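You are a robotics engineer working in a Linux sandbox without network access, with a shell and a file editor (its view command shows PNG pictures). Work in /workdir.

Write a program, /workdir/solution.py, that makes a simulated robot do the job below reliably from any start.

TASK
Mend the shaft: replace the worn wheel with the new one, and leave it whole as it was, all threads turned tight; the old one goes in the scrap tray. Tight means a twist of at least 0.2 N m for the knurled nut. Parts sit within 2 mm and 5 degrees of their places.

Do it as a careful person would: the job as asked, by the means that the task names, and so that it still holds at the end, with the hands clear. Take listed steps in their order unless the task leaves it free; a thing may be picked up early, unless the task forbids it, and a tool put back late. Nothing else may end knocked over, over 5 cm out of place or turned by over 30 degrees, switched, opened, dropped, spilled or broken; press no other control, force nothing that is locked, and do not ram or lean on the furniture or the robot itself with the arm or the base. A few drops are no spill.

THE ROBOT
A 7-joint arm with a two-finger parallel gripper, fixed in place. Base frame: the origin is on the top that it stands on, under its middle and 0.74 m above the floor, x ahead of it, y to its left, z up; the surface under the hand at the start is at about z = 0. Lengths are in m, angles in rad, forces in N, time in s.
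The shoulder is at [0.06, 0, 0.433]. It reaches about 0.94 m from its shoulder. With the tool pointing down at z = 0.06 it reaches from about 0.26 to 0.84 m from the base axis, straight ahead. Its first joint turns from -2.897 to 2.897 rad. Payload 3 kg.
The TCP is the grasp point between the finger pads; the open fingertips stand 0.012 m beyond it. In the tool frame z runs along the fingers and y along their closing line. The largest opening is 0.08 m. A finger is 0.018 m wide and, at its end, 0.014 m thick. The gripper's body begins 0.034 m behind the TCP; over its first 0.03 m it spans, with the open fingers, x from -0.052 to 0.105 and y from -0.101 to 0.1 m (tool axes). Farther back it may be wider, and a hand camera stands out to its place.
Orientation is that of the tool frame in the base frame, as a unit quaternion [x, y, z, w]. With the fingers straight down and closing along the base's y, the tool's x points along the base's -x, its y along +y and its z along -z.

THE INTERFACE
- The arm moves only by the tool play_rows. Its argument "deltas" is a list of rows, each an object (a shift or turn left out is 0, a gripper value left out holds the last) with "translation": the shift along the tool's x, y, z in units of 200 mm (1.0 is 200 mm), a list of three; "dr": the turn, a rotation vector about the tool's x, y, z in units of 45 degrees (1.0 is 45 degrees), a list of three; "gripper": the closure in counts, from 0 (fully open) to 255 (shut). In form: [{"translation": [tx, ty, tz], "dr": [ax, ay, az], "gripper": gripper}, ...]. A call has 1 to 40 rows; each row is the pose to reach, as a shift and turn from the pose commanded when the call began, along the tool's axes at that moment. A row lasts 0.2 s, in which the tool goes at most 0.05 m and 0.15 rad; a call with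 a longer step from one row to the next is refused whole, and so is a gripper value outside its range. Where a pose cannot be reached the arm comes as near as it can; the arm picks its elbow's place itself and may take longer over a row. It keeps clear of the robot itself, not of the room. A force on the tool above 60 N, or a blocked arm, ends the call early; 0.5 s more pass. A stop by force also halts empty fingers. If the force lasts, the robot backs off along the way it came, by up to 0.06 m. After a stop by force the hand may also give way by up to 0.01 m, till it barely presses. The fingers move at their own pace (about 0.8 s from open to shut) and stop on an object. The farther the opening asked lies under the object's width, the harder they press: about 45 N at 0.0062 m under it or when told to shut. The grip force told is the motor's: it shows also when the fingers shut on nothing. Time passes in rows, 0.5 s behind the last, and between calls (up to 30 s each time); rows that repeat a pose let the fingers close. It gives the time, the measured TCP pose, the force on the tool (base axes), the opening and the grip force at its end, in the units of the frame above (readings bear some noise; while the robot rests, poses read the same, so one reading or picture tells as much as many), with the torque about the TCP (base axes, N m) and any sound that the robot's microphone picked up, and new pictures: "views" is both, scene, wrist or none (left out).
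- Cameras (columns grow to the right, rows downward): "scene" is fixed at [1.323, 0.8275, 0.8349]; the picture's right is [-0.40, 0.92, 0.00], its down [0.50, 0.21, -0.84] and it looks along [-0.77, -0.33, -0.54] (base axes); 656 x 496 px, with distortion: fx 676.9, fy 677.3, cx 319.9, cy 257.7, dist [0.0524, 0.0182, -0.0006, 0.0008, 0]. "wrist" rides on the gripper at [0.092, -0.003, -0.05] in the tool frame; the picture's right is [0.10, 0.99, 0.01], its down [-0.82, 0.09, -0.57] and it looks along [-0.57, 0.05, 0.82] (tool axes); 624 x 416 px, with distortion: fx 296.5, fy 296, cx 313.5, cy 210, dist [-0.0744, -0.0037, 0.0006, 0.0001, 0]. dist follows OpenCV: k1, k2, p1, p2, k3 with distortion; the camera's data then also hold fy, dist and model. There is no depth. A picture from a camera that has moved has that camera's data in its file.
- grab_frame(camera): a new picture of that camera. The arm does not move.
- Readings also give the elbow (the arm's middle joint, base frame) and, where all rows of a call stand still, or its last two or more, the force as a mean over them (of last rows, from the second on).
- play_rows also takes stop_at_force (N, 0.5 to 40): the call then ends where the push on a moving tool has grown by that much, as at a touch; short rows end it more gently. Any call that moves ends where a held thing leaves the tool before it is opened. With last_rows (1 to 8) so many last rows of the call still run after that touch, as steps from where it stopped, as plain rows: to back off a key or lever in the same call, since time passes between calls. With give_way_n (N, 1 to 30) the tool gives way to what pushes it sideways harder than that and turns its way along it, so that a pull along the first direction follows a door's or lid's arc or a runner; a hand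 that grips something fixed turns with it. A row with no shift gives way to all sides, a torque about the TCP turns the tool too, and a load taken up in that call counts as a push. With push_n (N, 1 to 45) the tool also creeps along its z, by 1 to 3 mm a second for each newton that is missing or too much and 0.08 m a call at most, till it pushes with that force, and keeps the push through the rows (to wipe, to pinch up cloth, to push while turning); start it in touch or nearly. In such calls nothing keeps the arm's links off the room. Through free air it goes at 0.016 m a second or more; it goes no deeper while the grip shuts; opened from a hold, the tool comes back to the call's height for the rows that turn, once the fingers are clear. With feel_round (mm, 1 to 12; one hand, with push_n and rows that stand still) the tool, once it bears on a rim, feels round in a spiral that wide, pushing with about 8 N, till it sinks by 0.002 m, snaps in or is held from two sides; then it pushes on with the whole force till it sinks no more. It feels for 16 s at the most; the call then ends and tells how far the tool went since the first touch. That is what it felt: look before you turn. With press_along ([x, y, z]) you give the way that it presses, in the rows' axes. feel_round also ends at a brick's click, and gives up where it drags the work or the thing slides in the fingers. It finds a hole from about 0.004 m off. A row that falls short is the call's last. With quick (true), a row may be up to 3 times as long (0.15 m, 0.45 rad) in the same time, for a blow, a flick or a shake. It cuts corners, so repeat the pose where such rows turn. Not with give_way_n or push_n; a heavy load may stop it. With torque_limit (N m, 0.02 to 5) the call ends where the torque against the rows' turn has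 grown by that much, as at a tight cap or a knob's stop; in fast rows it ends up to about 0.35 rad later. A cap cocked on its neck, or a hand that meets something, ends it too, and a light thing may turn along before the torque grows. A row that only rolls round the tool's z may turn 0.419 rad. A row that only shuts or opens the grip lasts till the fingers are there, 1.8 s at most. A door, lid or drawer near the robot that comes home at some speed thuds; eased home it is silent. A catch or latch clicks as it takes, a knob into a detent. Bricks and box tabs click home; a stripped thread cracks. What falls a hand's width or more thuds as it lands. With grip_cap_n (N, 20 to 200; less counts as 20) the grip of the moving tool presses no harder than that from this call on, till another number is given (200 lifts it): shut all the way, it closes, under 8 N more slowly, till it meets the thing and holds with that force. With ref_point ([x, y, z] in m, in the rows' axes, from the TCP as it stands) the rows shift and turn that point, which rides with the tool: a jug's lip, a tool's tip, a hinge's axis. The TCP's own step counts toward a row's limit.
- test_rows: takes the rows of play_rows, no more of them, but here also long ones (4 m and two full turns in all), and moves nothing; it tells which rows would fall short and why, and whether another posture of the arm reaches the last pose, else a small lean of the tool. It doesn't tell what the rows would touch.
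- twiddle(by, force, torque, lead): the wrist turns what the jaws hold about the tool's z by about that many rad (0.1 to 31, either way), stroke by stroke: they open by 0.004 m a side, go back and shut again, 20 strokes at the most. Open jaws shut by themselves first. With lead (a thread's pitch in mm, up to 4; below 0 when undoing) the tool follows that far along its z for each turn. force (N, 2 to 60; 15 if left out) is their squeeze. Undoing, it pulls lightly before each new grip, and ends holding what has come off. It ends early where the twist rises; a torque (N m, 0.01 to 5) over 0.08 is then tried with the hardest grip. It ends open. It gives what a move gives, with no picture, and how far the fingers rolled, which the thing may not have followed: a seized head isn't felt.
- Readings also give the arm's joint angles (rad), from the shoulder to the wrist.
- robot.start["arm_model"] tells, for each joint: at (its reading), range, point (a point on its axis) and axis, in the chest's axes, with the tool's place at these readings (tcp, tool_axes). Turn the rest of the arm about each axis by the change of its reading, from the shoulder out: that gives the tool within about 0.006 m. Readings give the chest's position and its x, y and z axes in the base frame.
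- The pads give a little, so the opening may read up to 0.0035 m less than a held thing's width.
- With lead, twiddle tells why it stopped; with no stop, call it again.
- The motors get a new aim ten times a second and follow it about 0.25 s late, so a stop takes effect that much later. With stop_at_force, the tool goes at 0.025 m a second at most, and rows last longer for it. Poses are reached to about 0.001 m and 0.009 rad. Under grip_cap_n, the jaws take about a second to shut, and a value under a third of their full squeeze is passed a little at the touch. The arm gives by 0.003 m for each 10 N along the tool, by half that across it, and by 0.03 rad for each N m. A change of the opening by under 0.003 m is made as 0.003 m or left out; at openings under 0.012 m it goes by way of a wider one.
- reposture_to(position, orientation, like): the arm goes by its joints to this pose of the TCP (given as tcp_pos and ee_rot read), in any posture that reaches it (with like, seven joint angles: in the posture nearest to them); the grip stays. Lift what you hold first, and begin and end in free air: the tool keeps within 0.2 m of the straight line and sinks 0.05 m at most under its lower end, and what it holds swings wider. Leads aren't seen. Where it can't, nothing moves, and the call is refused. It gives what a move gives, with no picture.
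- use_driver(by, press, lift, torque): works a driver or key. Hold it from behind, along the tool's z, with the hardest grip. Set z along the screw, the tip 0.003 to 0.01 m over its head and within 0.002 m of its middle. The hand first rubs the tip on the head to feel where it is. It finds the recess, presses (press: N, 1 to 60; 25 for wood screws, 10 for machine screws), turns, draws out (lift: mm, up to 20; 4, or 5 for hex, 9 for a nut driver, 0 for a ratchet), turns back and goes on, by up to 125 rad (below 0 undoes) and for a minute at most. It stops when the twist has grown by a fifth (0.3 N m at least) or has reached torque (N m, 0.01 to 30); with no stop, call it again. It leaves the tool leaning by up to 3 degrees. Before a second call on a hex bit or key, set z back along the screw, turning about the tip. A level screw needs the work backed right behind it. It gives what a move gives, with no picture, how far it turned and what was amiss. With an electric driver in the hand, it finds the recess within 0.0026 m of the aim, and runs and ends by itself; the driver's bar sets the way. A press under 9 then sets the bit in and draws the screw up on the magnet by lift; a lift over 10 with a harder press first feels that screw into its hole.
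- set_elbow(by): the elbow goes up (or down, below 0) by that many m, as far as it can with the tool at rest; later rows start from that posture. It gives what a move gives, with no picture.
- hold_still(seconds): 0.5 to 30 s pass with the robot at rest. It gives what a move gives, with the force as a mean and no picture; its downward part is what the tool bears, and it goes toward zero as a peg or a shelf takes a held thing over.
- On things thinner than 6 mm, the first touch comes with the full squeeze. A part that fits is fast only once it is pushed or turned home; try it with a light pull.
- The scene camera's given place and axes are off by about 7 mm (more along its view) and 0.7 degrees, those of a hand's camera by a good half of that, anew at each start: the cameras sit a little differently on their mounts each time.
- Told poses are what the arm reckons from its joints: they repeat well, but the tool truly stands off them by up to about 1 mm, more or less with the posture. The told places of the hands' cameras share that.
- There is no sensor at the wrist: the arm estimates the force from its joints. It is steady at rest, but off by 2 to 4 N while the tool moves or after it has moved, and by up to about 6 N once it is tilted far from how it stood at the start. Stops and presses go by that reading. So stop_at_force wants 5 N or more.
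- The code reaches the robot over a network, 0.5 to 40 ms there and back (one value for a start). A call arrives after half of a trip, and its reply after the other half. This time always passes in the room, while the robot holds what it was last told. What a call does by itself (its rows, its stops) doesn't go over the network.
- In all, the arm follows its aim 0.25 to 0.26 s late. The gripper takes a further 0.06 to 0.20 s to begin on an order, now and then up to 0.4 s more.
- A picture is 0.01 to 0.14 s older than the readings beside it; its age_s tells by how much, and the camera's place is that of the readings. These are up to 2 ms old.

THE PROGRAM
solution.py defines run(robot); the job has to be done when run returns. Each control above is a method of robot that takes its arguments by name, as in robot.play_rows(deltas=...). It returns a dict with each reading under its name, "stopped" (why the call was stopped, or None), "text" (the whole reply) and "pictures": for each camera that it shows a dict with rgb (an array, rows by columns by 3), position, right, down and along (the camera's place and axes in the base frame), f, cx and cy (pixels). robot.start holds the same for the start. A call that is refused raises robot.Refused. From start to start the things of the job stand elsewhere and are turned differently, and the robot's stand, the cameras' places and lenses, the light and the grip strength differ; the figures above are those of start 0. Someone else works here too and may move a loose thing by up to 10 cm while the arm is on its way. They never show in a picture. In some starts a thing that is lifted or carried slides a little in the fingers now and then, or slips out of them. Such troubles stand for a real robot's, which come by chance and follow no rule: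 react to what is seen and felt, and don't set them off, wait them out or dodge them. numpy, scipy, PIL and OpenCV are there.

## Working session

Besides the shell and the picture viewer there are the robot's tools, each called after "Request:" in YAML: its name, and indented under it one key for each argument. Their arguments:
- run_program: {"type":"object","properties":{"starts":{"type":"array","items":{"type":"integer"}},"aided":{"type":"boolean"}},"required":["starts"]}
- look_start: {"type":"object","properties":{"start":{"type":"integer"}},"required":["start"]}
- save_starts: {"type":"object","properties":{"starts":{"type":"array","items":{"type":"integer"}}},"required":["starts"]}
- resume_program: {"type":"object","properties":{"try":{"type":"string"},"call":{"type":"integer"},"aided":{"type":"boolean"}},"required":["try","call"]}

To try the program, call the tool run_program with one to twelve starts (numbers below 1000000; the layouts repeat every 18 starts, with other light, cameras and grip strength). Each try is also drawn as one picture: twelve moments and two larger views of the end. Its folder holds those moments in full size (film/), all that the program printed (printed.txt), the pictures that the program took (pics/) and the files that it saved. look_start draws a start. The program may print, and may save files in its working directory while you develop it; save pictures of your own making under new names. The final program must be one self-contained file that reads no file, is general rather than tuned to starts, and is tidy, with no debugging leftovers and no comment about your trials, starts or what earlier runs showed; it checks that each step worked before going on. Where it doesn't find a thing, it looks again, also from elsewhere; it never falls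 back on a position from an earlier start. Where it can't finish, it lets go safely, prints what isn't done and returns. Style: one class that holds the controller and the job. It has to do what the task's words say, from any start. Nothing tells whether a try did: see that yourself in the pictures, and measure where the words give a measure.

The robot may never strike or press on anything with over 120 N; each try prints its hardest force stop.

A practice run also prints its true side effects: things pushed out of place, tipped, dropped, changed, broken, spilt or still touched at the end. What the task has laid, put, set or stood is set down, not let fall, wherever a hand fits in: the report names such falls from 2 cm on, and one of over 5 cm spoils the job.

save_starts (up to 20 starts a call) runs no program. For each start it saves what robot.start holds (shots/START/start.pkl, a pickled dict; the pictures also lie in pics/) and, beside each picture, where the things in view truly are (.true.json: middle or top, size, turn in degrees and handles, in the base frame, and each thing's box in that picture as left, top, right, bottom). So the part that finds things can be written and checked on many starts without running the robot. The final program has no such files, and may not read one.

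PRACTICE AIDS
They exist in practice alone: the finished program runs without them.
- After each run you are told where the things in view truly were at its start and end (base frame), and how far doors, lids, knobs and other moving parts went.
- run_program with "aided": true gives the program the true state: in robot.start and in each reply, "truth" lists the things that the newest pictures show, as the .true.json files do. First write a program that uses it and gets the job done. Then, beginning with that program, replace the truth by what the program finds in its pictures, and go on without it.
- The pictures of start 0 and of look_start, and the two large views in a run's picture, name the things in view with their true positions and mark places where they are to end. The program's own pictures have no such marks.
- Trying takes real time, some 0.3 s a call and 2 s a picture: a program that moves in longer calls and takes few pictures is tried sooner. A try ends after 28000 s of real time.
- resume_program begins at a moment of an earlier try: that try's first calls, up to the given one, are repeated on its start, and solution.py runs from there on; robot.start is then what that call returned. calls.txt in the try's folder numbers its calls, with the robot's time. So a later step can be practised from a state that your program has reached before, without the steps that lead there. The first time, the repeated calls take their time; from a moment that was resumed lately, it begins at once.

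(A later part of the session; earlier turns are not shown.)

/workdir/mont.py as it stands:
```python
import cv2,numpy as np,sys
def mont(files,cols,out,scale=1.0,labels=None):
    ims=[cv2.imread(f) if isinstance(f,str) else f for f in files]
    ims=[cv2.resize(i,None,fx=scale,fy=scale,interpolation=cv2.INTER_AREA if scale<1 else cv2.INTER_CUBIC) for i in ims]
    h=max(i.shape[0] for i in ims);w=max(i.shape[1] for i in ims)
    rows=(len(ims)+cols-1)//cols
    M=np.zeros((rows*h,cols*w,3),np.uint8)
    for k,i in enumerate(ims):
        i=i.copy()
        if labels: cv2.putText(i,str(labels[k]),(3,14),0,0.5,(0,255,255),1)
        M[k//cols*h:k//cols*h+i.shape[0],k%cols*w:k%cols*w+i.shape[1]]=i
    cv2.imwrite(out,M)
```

View /workdir/v/s0.jpg

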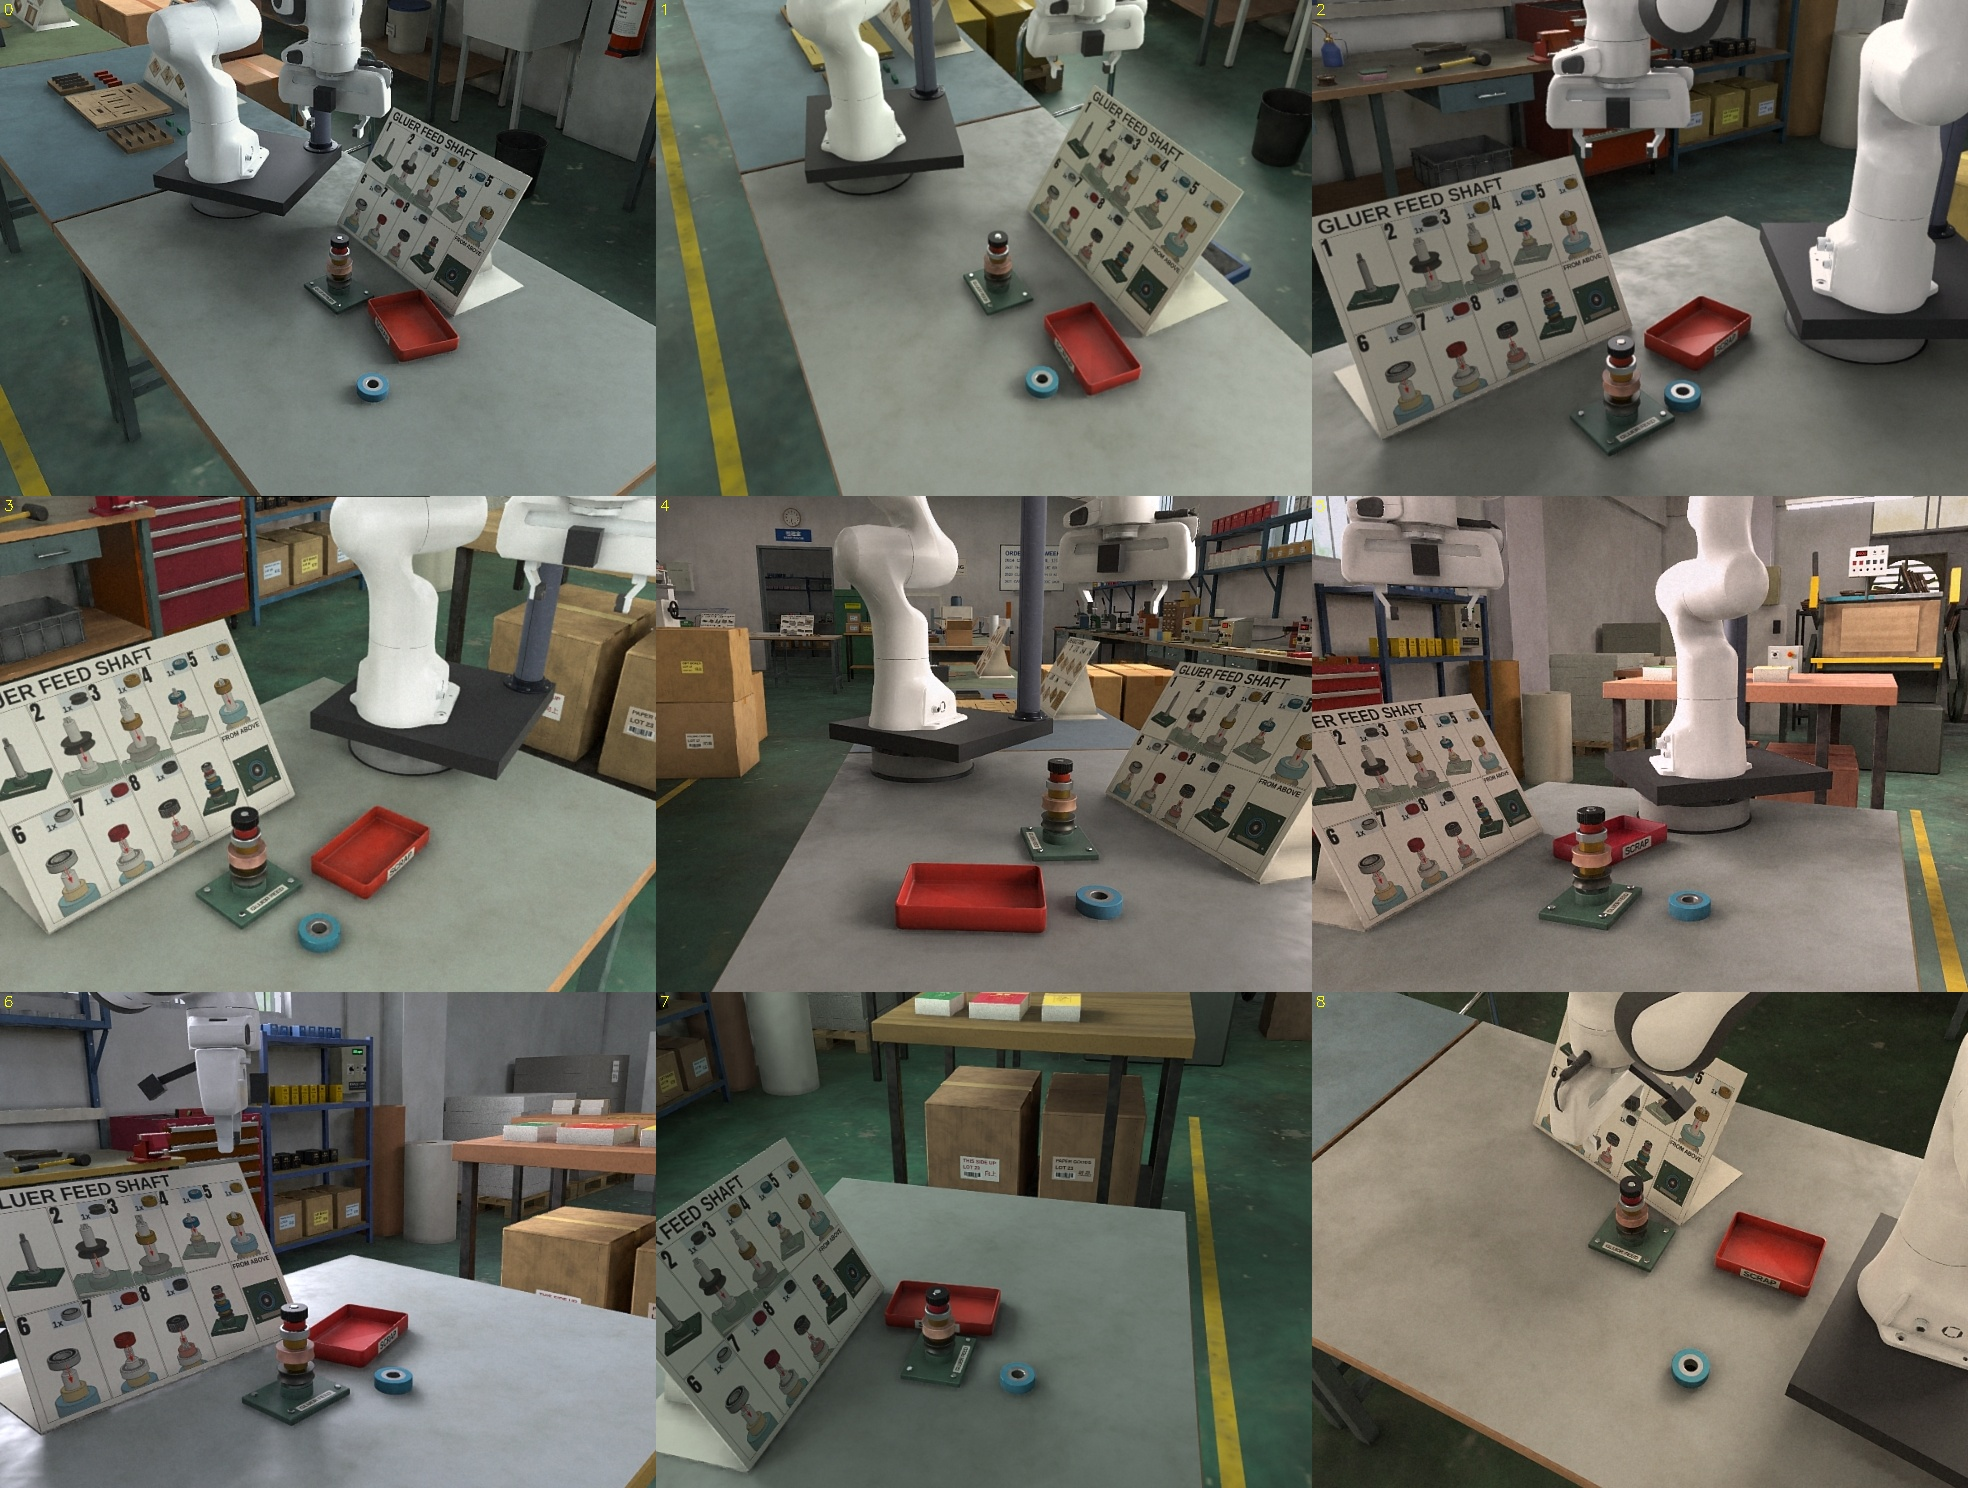

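View /workdir/v/s1.jpg

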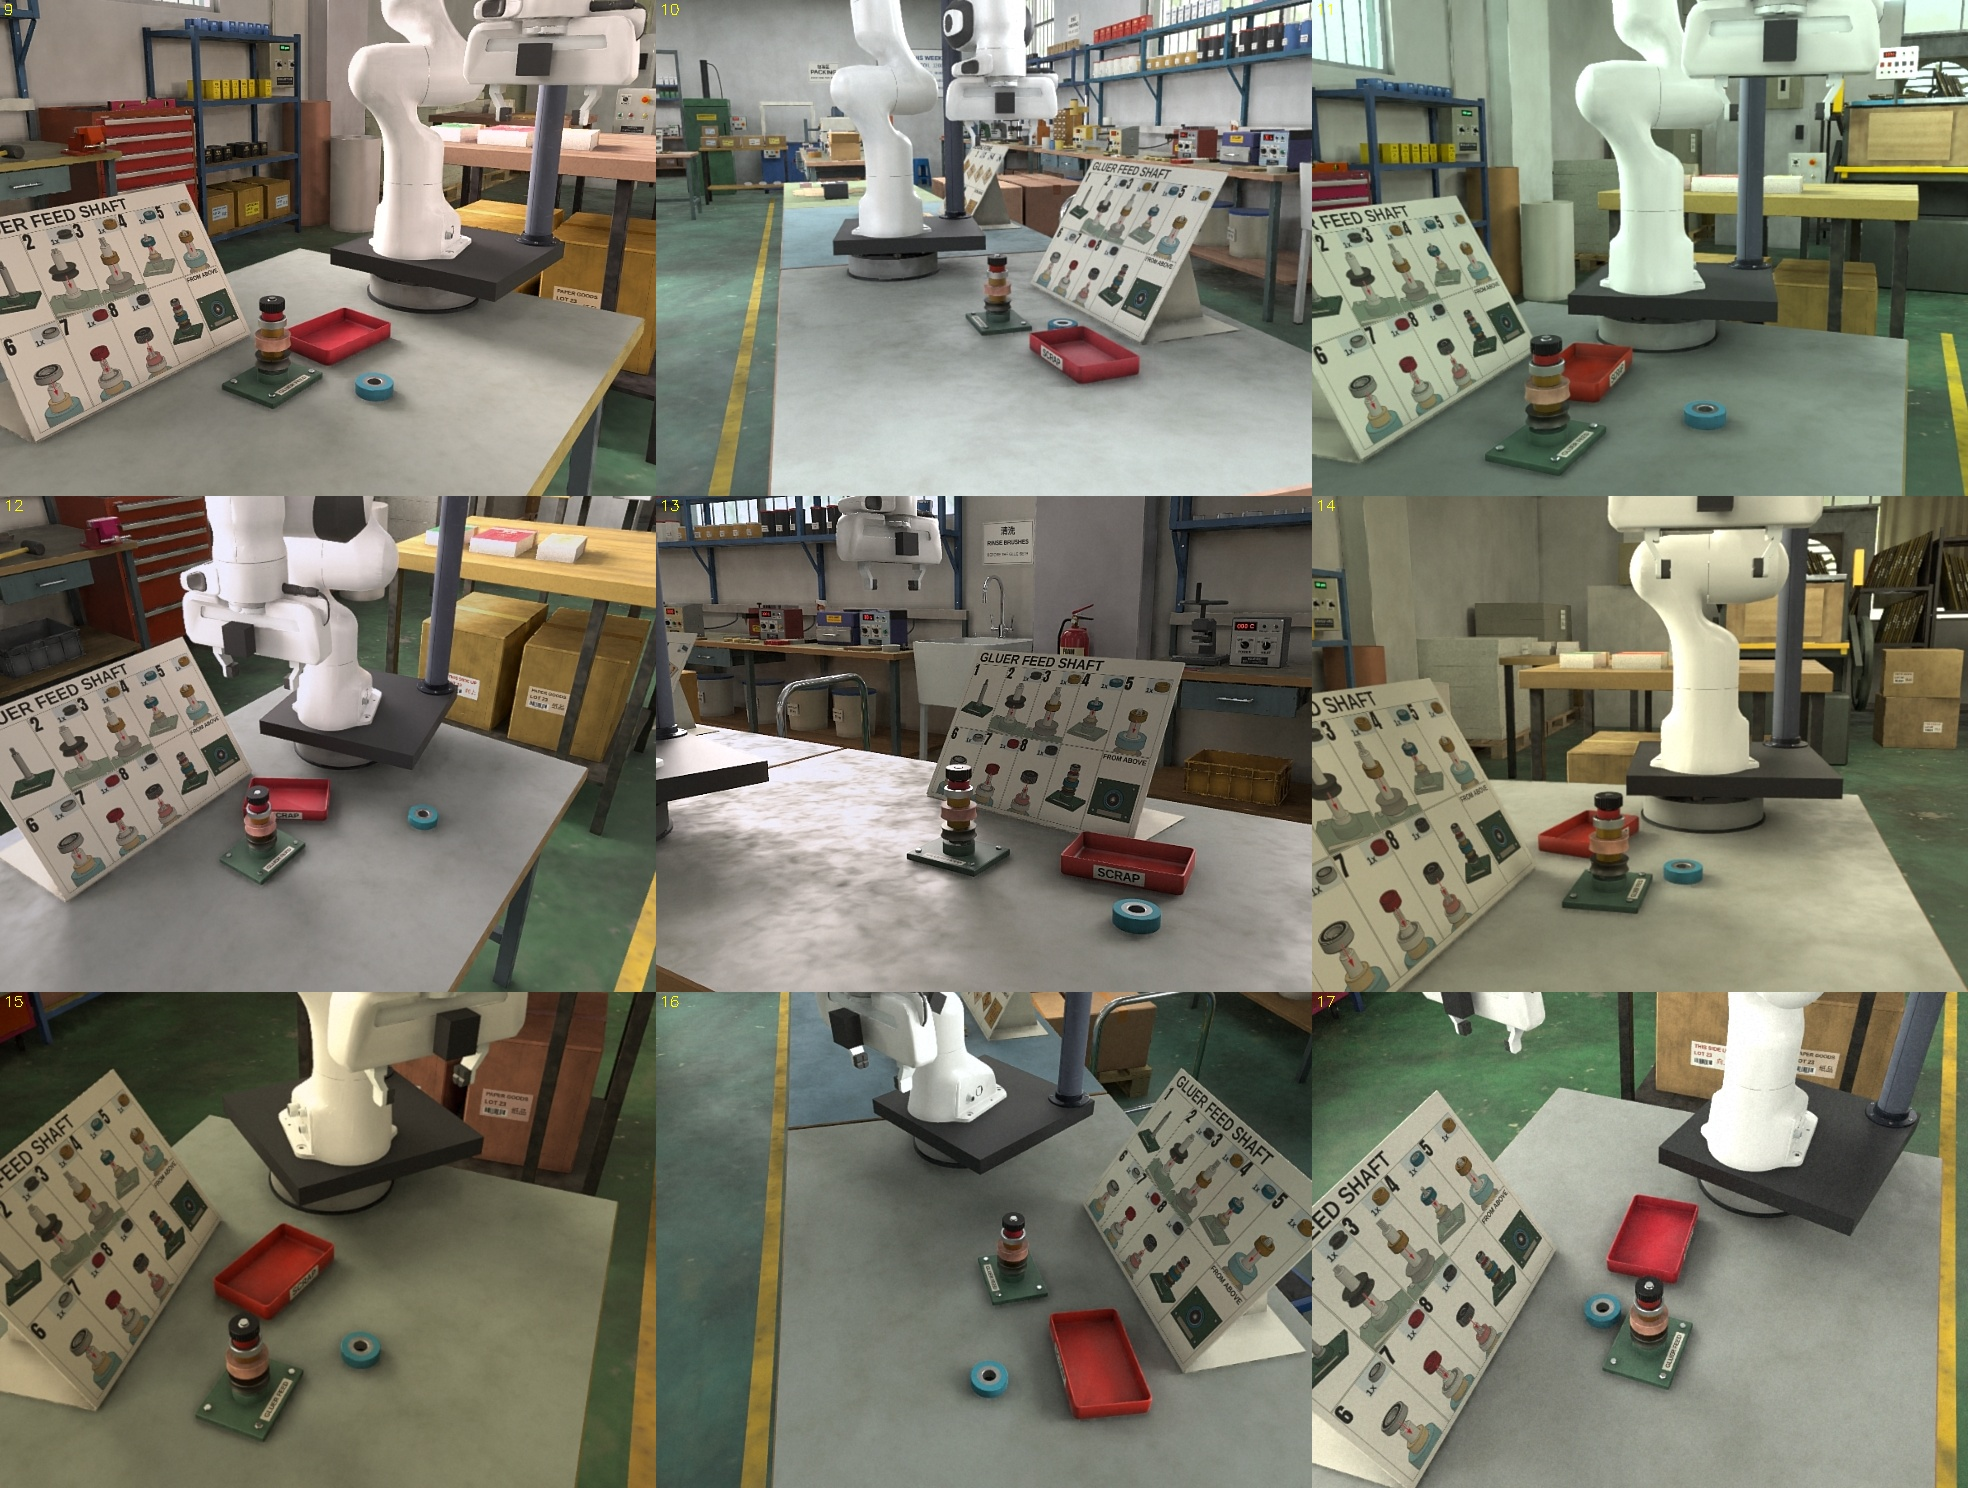

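View /workdir/v/w0.jpg

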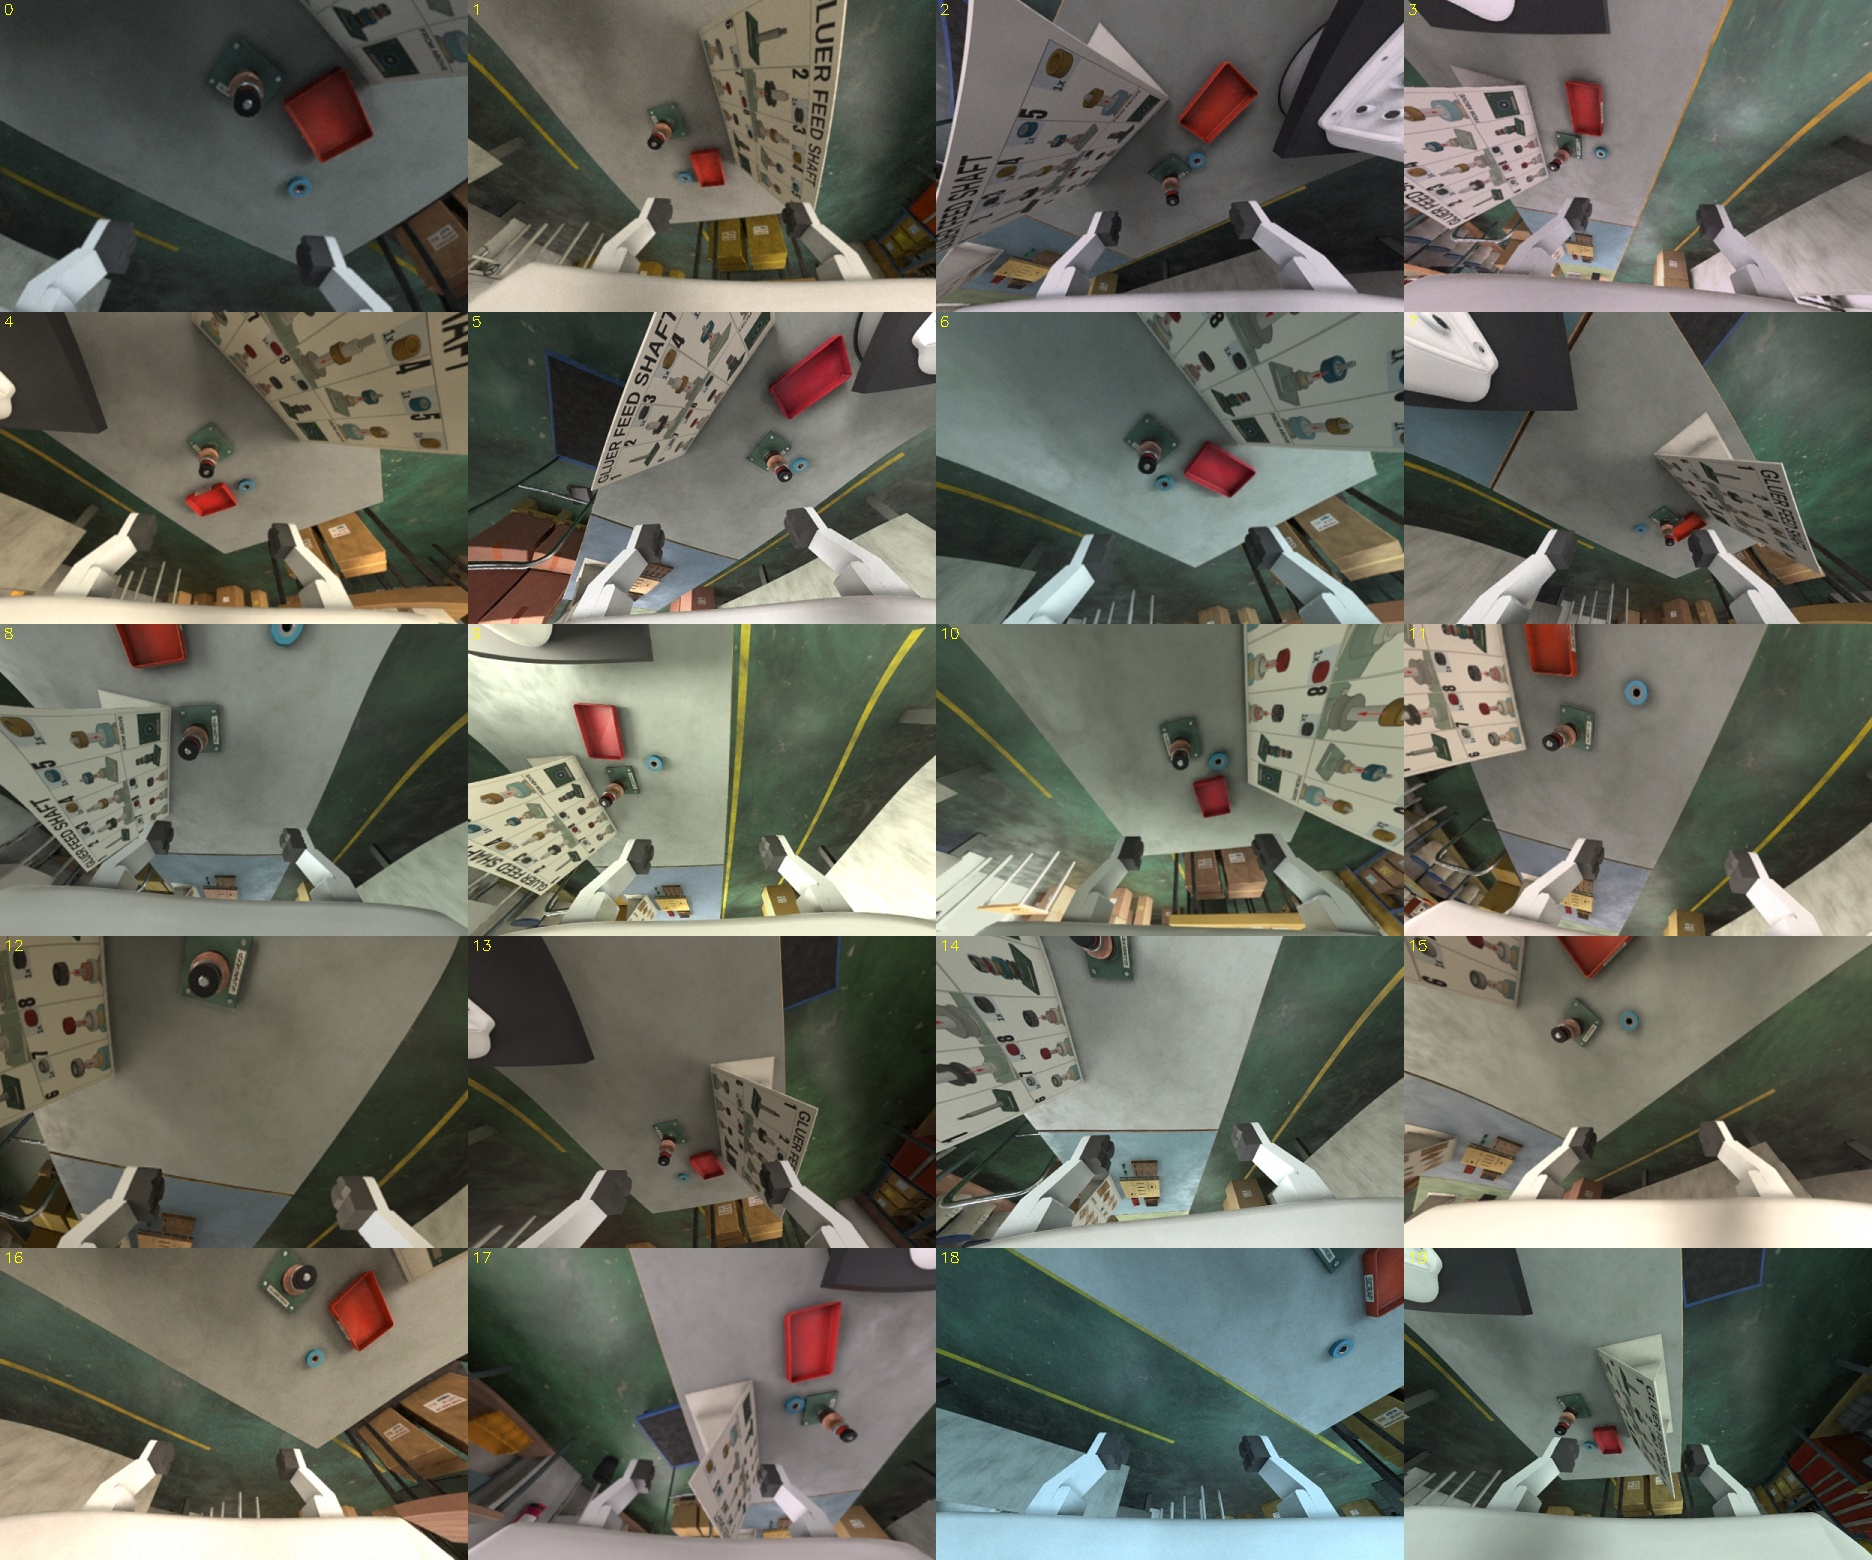

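```bash
cd /workdir; python3 -c "
from mont import *
import pickle,json
from scipy.spatial.transform import Rotation as R
ims=[]
for s in [3,4,5,6,9,11,13,14,15,17]:
    t=json.load(open(f'shots/{s}/pics/000_scene.true.json'))['things']
    b=[x for x in t if x['name']=='worn wheel'][0]['box']
    cx,cy=(b[0]+b[2])//2,(b[1]+b[3])//2
    im=cv2.imread(f'shots/{s}/pics/000_scene.png')[cy-70:cy+80,cx-45:cx+45]
    ims.append(im)
mont(ims,5,'v/z.png',4)
im=cv2.imread('shots/2/pics/000_scene.png')[150:440,0:330]
im2=cv2.imread('shots/3/pics/000_scene.png')[140:430,0:330]
mont([im,im2],2,'v/l.png',3)
np.set_printoptions(precision=3,suppress=True)
for s in range(20):
    d=pickle.load(open(f'shots/{s}/start.pkl','rb'))
    Rm=R.from_quat(d['ee_rot']).as_matrix()
    w=d['pictures']['wrist']
    print(s,w['rgb'].shape,Rm.T@(w['position']-d['tcp_pos']),Rm.T@w['along'],Rm.T@w['right'],w['f'],w.get('dist'),w.get('model'))
for s in range(20):
    d=pickle.load(open(f'shots/{s}/start.pkl','rb'))
    w=d['pictures']['scene']
    print(s,w['rgb'].shape,w['f'],w.get('dist'),w.get('model'),d['chest position'],d['joint angles'])
"
```

```text
0 (416, 624, 3) [ 0.091 -0.002 -0.051] [-0.564  0.051  0.824] [0.101 0.995 0.008] 296.5 [-0.074 -0.004  0.001  0.     0.   ] radial
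1 (416, 624, 3) [ 0.093 -0.002 -0.05 ] [-0.603 -0.025  0.797] [0.006 0.999 0.035] 199.9 [-0.07   0.008  0.    -0.001  0.   ] radial
2 (416, 624, 3) [ 0.093  0.002 -0.05 ] [-0.562 -0.063  0.825] [-0.108  0.994  0.002] 191.5 [-0.034  0.019  0.001 -0.001  0.   ] radial
3 (416, 624, 3) [ 0.093  0.003 -0.051] [-0.622 -0.057  0.781] [-0.003  0.997  0.07 ] 189.4 [-0.034  0.021  0.002  0.     0.   ] radial
4 (416, 624, 3) [ 0.092 -0.003 -0.05 ] [-0.594  0.04   0.803] [0.09  0.996 0.017] 198.2 [-0.072  0.016  0.001  0.001  0.   ] radial
5 (416, 624, 3) [ 0.083 -0.003 -0.047] [-0.551 -0.023  0.834] [-0.1    0.994 -0.039] 212.7 [-0.112  0.037  0.     0.     0.   ] radial
6 (416, 624, 3) [ 0.087 -0.004 -0.051] [-0.557  0.068  0.828] [ 0.021  0.998 -0.067] 208.4 [-0.04   0.027  0.001  0.002  0.   ] radial
7 (416, 624, 3) [ 0.089  0.    -0.048] [-0.488  0.045  0.872] [ 0.036  0.999 -0.032] 175.3 [-0.072  0.018  0.001  0.001  0.   ] radial
8 (416, 624, 3) [ 0.086 -0.002 -0.05 ] [-0.599  0.01   0.801] [0.055 0.998 0.028] 196.7 [-0.099  0.027  0.002  0.002  0.   ] radial
9 (416, 624, 3) [ 0.094 -0.002 -0.051] [-0.505  0.018  0.863] [-0.005  1.    -0.024] 190.0 [-0.098  0.025 -0.002 -0.001  0.   ] radial
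10 (416, 624, 3) [ 0.091 -0.002 -0.046] [-0.594 -0.065  0.802] [-0.077  0.997  0.024] 183.6 [-0.04   0.011  0.     0.002  0.   ] radial
11 (416, 624, 3) [ 0.09  -0.002 -0.049] [-0.511 -0.065  0.857] [0.02  0.996 0.088] 210.2 [-0.055  0.002 -0.001 -0.002  0.   ] radial
12 (416, 624, 3) [ 0.092 -0.005 -0.051] [-0.586 -0.005  0.81 ] [0.027 0.999 0.026] 309.1 [-0.073 -0.007  0.001 -0.     0.   ] radial
13 (416, 624, 3) [ 0.087  0.003 -0.049] [-0.507  0.053  0.86 ] [-0.011  0.998 -0.067] 201.4 [-0.107  0.029  0.001  0.     0.   ] radial
14 (416, 624, 3) [ 0.089  0.005 -0.049] [-0.593  0.039  0.804] [-0.03   0.997 -0.071] 203.2 [-0.062  0.027 -0.     0.001  0.   ] radial
15 (416, 624, 3) [ 0.093  0.005 -0.051] [-0.581 -0.065  0.811] [-0.083  0.996  0.02 ] 181.7 [-0.052  0.018  0.001 -0.001  0.   ] radial
16 (416, 624, 3) [ 0.092  0.002 -0.051] [-0.56   0.048  0.827] [0.087 0.996 0.001] 196.4 [-0.099  0.026 -0.002 -0.001  0.   ] radial
17 (416, 624, 3) [ 0.093 -0.001 -0.052] [-0.511 -0.02   0.859] [0.016 0.999 0.033] 193.4 [-0.096  0.017  0.001  0.     0.   ] radial
18 (416, 624, 3) [ 0.089 -0.002 -0.052] [-0.594  0.009  0.804] [0.025 1.    0.007] 194.3 [-0.038  0.006 -0.001 -0.001  0.   ] radial
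19 (416, 624, 3) [ 0.093  0.001 -0.051] [-0.585  0.048  0.809] [0.085 0.996 0.002] 186.5 [-0.069  0.009  0.001 -0.001  0.   ] radial
0 (496, 656, 3) 676.9 [ 0.052  0.018 -0.001  0.001  0.   ] radial [0.0001, -0.0, 0.433] [1.059, -0.241, 0.024, 2.548, 0.009, 0.834, 1.077]
1 (496, 656, 3) 690.6 [ 0.086 -0.025  0.001 -0.001  0.   ] radial [0.0001, -0.0, 0.433] [0.876, -0.087, 0.047, 2.269, 0.005, 0.956, 0.923]
2 (496, 656, 3) 670.2 [ 0.053 -0.031 -0.    -0.     0.   ] radial [0.0, 0.0001, 0.4329] [-1.662, -0.286, -0.005, 2.712, -0.002, 0.716, -1.665]
3 (496, 656, 3) 690.6 [ 0.07  -0.022  0.001  0.001  0.   ] radial [0.0001, 0.0001, 0.4332] [0.946, -0.557, 0.042, 2.66, 0.026, 1.037, 0.969]
4 (496, 656, 3) 594.9 [ 0.07  -0.003 -0.002 -0.001  0.   ] radial [0.0, -0.0, 0.433] [1.285, -0.075, 0.218, 2.405, 0.023, 0.81, 1.485]
5 (496, 656, 3) 595.8 [ 0.094 -0.015 -0.001 -0.001  0.   ] radial [-0.0001, -0.0, 0.433] [-1.381, -0.159, 0.0, 2.386, 0.0, 0.915, -1.381]
6 (496, 656, 3) 663.6 [ 0.1   -0.023  0.001 -0.     0.   ] radial [0.0, -0.0, 0.4332] [0.501, -0.155, 0.054, 2.498, 0.012, 0.799, 0.546]
7 (496, 656, 3) 676.9 [ 0.1   -0.017 -0.003  0.001  0.   ] radial [0.0001, -0.0, 0.4331] [1.169, -0.428, 0.019, 2.709, 0.01, 0.86, 1.182]
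8 (496, 656, 3) 663.6 [ 0.1   -0.032  0.001  0.001  0.   ] radial [-0.0001, 0.0001, 0.433] [0.302, -0.208, 0.009, 2.592, 0.003, 0.757, 0.309]
9 (496, 656, 3) 641.4 [ 0.068 -0.002  0.     0.001  0.   ] radial [-0.0001, 0.0001, 0.433] [0.881, -0.38, 0.023, 2.58, 0.01, 0.941, 0.897]
10 (496, 656, 3) 676.9 [ 0.07  -0.033 -0.001 -0.     0.   ] radial [0.0, 0.0001, 0.4329] [0.473, -0.187, 0.037, 2.562, 0.009, 0.768, 0.501]
11 (496, 656, 3) 642.8 [ 0.051 -0.016 -0.001  0.001  0.   ] radial [0.0002, -0.0, 0.4329] [0.421, -0.274, 0.037, 2.496, 0.012, 0.92, 0.449]
12 (496, 656, 3) 561.4 [ 0.075 -0.016 -0.    -0.     0.   ] radial [0.0, 0.0002, 0.4328] [0.19, -0.391, 0.014, 2.637, 0.007, 0.895, 0.199]
13 (496, 656, 3) 676.9 [ 0.086 -0.034 -0.     0.     0.   ] radial [0.0001, -0.0, 0.4331] [1.333, -0.145, 0.061, 2.386, 0.01, 0.901, 1.386]
14 (496, 656, 3) 683.7 [ 0.079  0.001 -0.001  0.001  0.   ] radial [-0.0, -0.0, 0.433] [-0.021, -0.176, -0.005, 2.353, 0.0, 0.965, -0.024]
15 (496, 656, 3) 683.7 [ 0.1   -0.028  0.     0.002  0.   ] radial [0.0001, 0.0, 0.433] [-0.274, -0.492, -0.012, 2.684, -0.007, 0.949, -0.279]
16 (496, 656, 3) 602.0 [ 0.077 -0.013 -0.    -0.     0.   ] radial [-0.0, -0.0001, 0.4329] [0.681, -0.264, 0.037, 2.501, 0.012, 0.906, 0.709]
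17 (496, 656, 3) 640.4 [ 0.059 -0.033 -0.002 -0.002  0.   ] radial [0.0002, -0.0001, 0.4331] [-0.925, -0.243, 0.003, 2.672, 0.002, 0.712, -0.923]
18 (496, 656, 3) 594.2 [ 0.1   -0.028 -0.001 -0.     0.   ] radial [0.0, 0.0, 0.4331] [0.197, -0.291, 0.031, 2.541, 0.012, 0.89, 0.218]
19 (496, 656, 3) 670.2 [ 0.083 -0.025  0.001 -0.     0.   ] radial [0.0001, 0.0, 0.4329] [1.22, -0.126, 0.063, 2.347, 0.009, 0.922, 1.276]
```

View /workdir/v/z.png

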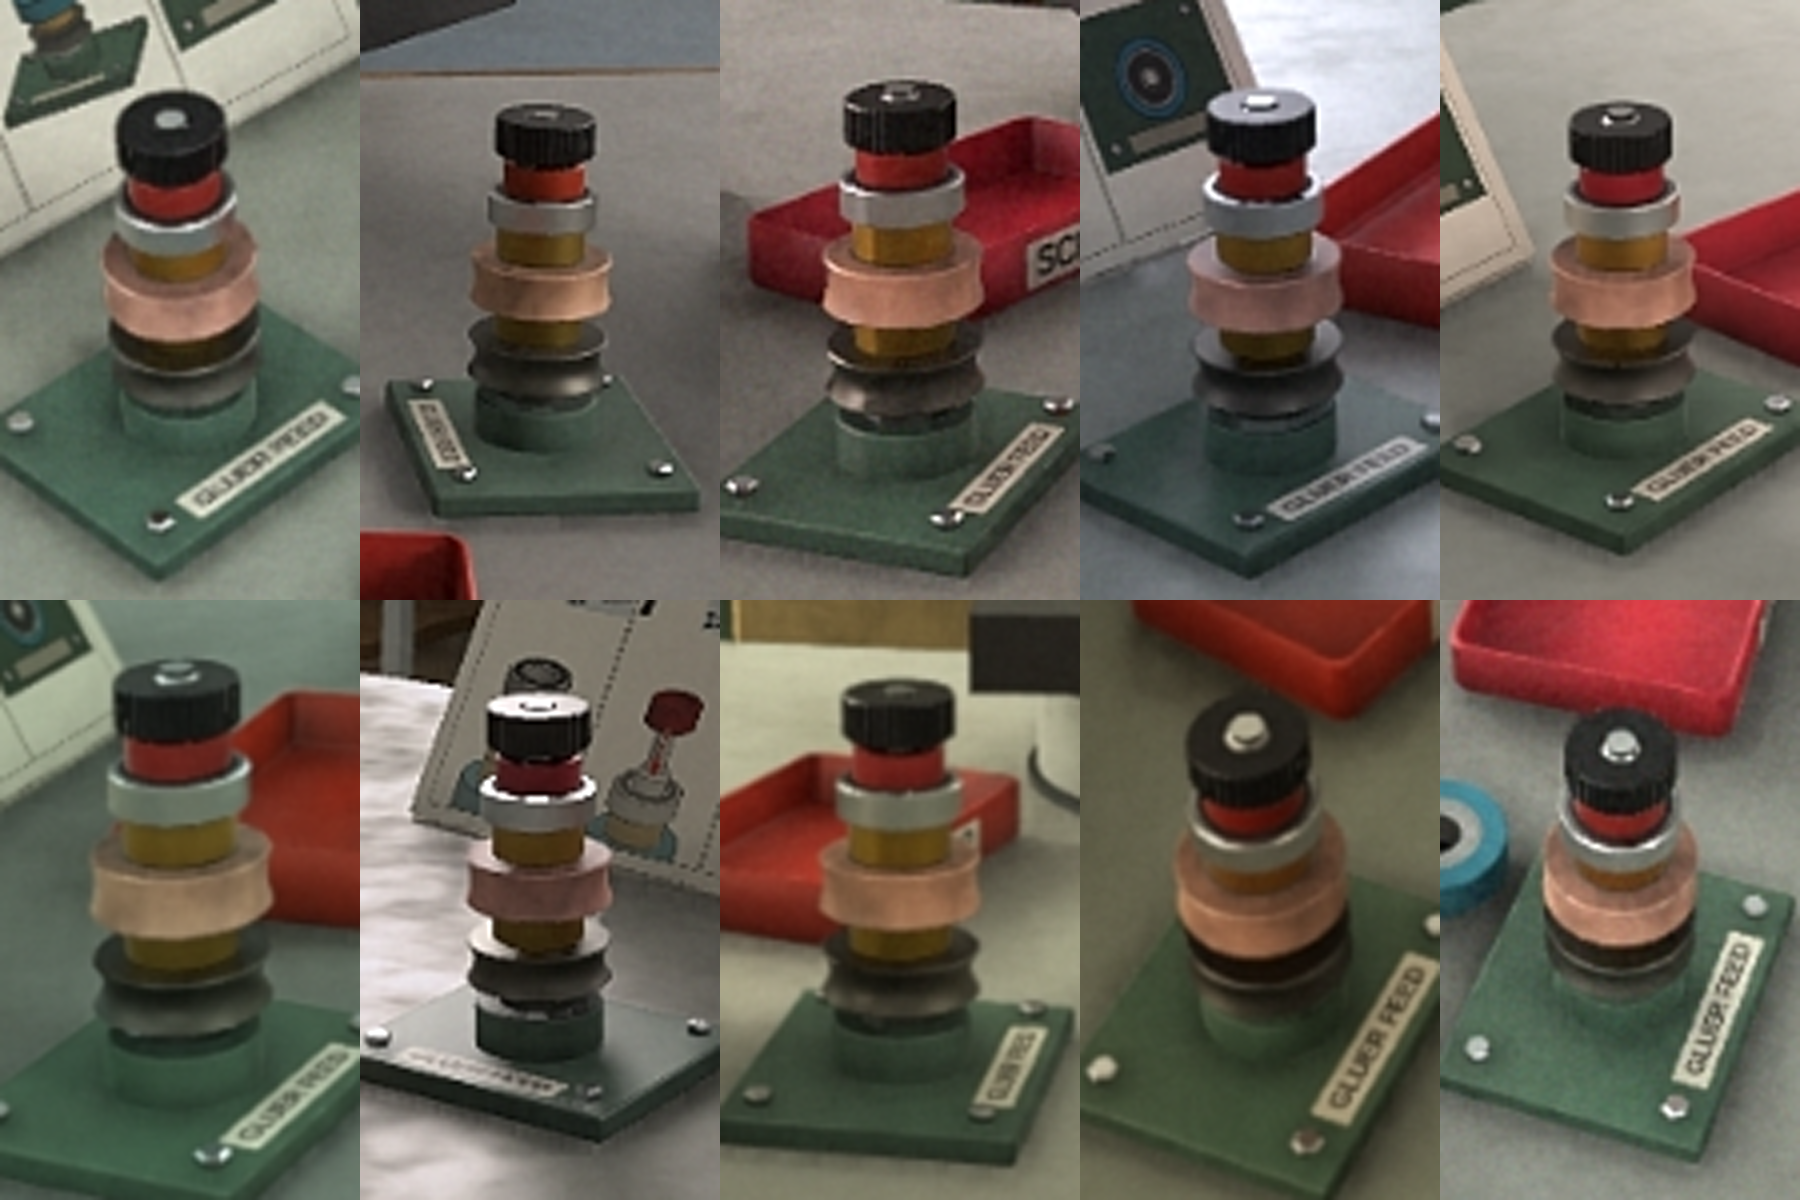

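View /workdir/v/l.png

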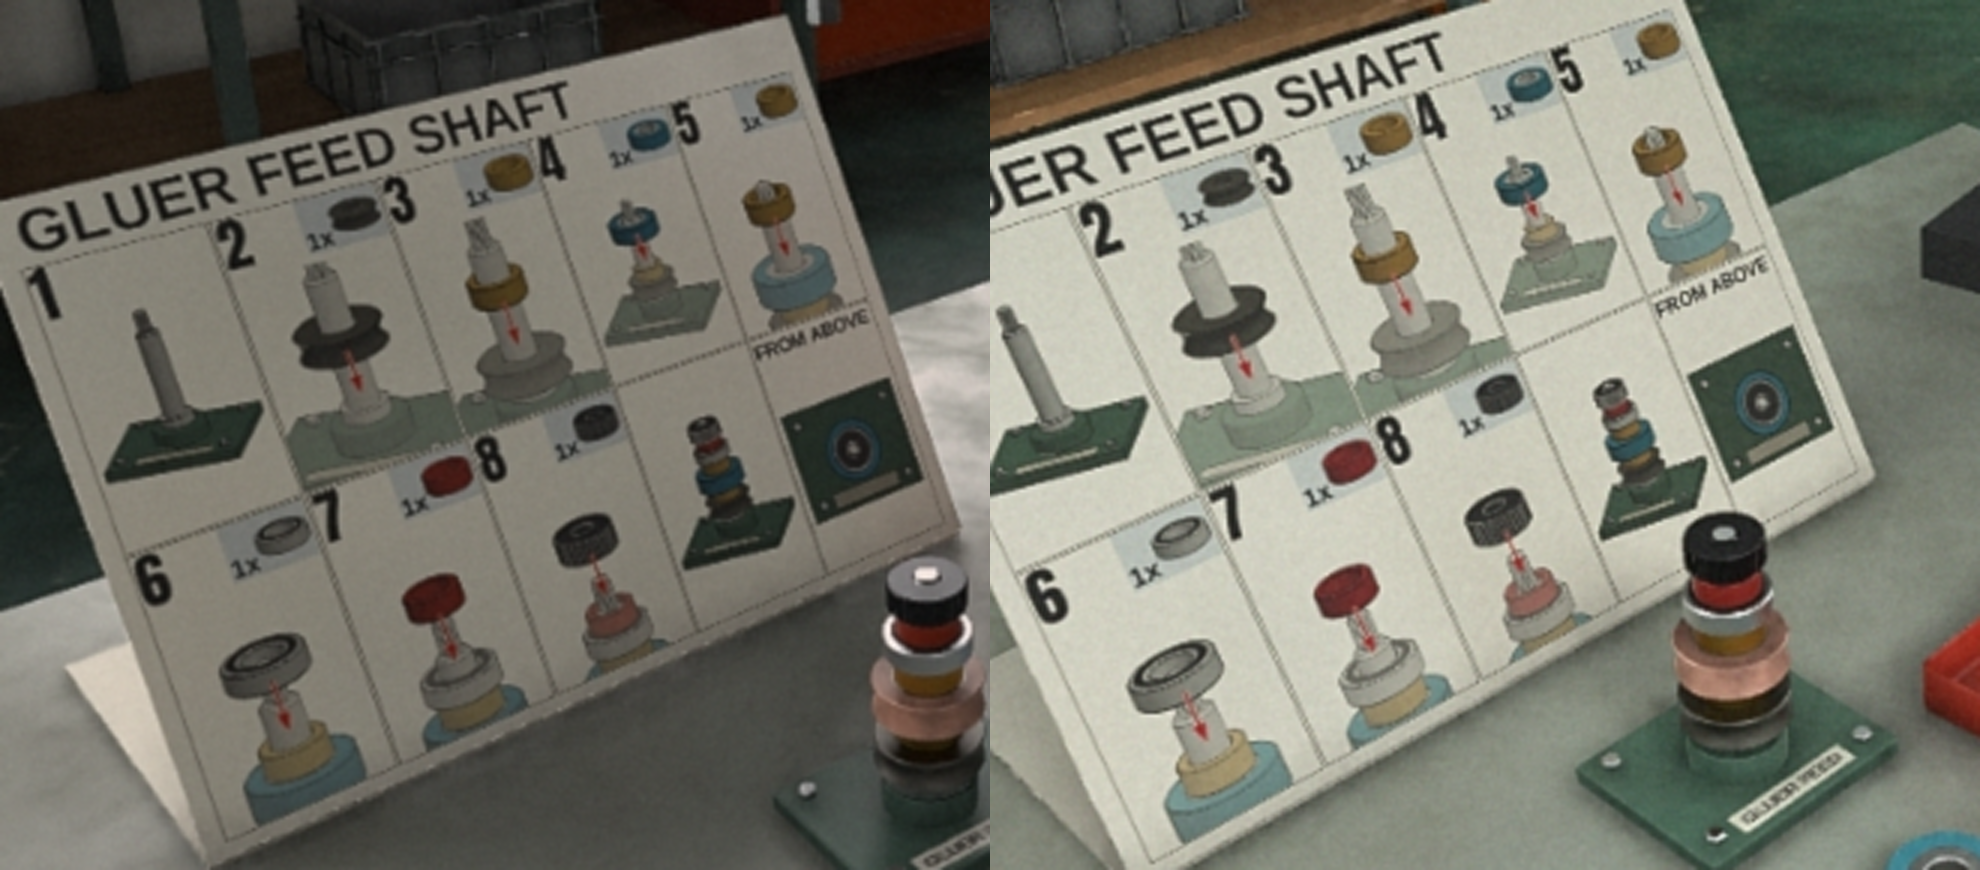

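```bash
cd /workdir; cat > util.py <<'E'
import cv2,numpy as np,json,pickle,glob,os
from scipy.spatial.transform import Rotation as R
from mont import mont
np.set_printoptions(precision=4,suppress=True,linewidth=160)
def proj(c,P):
    P=np.atleast_2d(P)-np.array(c['position'])
    M=np.array([c['right'],c['down'],c['along']])
    q=P@M.T
    x,y=q[:,0]/q[:,2],q[:,1]/q[:,2]
    k1,k2,p1,p2,k3=c['dist']
    r=x*x+y*y
    g=1+k1*r+k2*r*r+k3*r**3
    return np.c_[c['f']*(x*g+2*p1*x*y+p2*(r+2*x*x))+c['cx'],c['fy']*(y*g+p1*(r+2*y*y)+2*p2*x*y)+c['cy']]
def start(s): return pickle.load(open(f'shots/{s}/start.pkl','rb'))
E
python3 -c "
from util import *
outs=[]
for s,ax in [(6,0),(5,1)]:
    d=start(s);c=d['pictures']['scene'];Rm=R.from_quat(d['ee_rot']).as_matrix();p=np.array(d['tcp_pos'])
    K=6
    im=cv2.resize(c['rgb'][:,:,::-1],None,fx=K,fy=K,interpolation=cv2.INTER_CUBIC)
    im=cv2.copyMakeBorder(im,600,0,600,0,cv2.BORDER_CONSTANT)
    for a in np.arange(-.12,.121,.01):
        for z in np.arange(-.12,.021,.01):
            v=np.zeros(3);v[ax]=a;v[2]=z
            u=(proj(c,p+Rm@v)[0]+.5)*K+600
            big=abs(round(a*100))%5==0 and abs(round(z*100))%5==0
            cv2.circle(im,tuple(u.astype(int)),4 if big else 2,(0,255,0),-1)
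    u=((proj(c,p)[0])*K+600).astype(int)
    outs.append(im[u[1]-700:u[1]+150,u[0]-500:u[0]+500])
mont(outs,2,'v/h.jpg')
"
```

```text
(no output)
```

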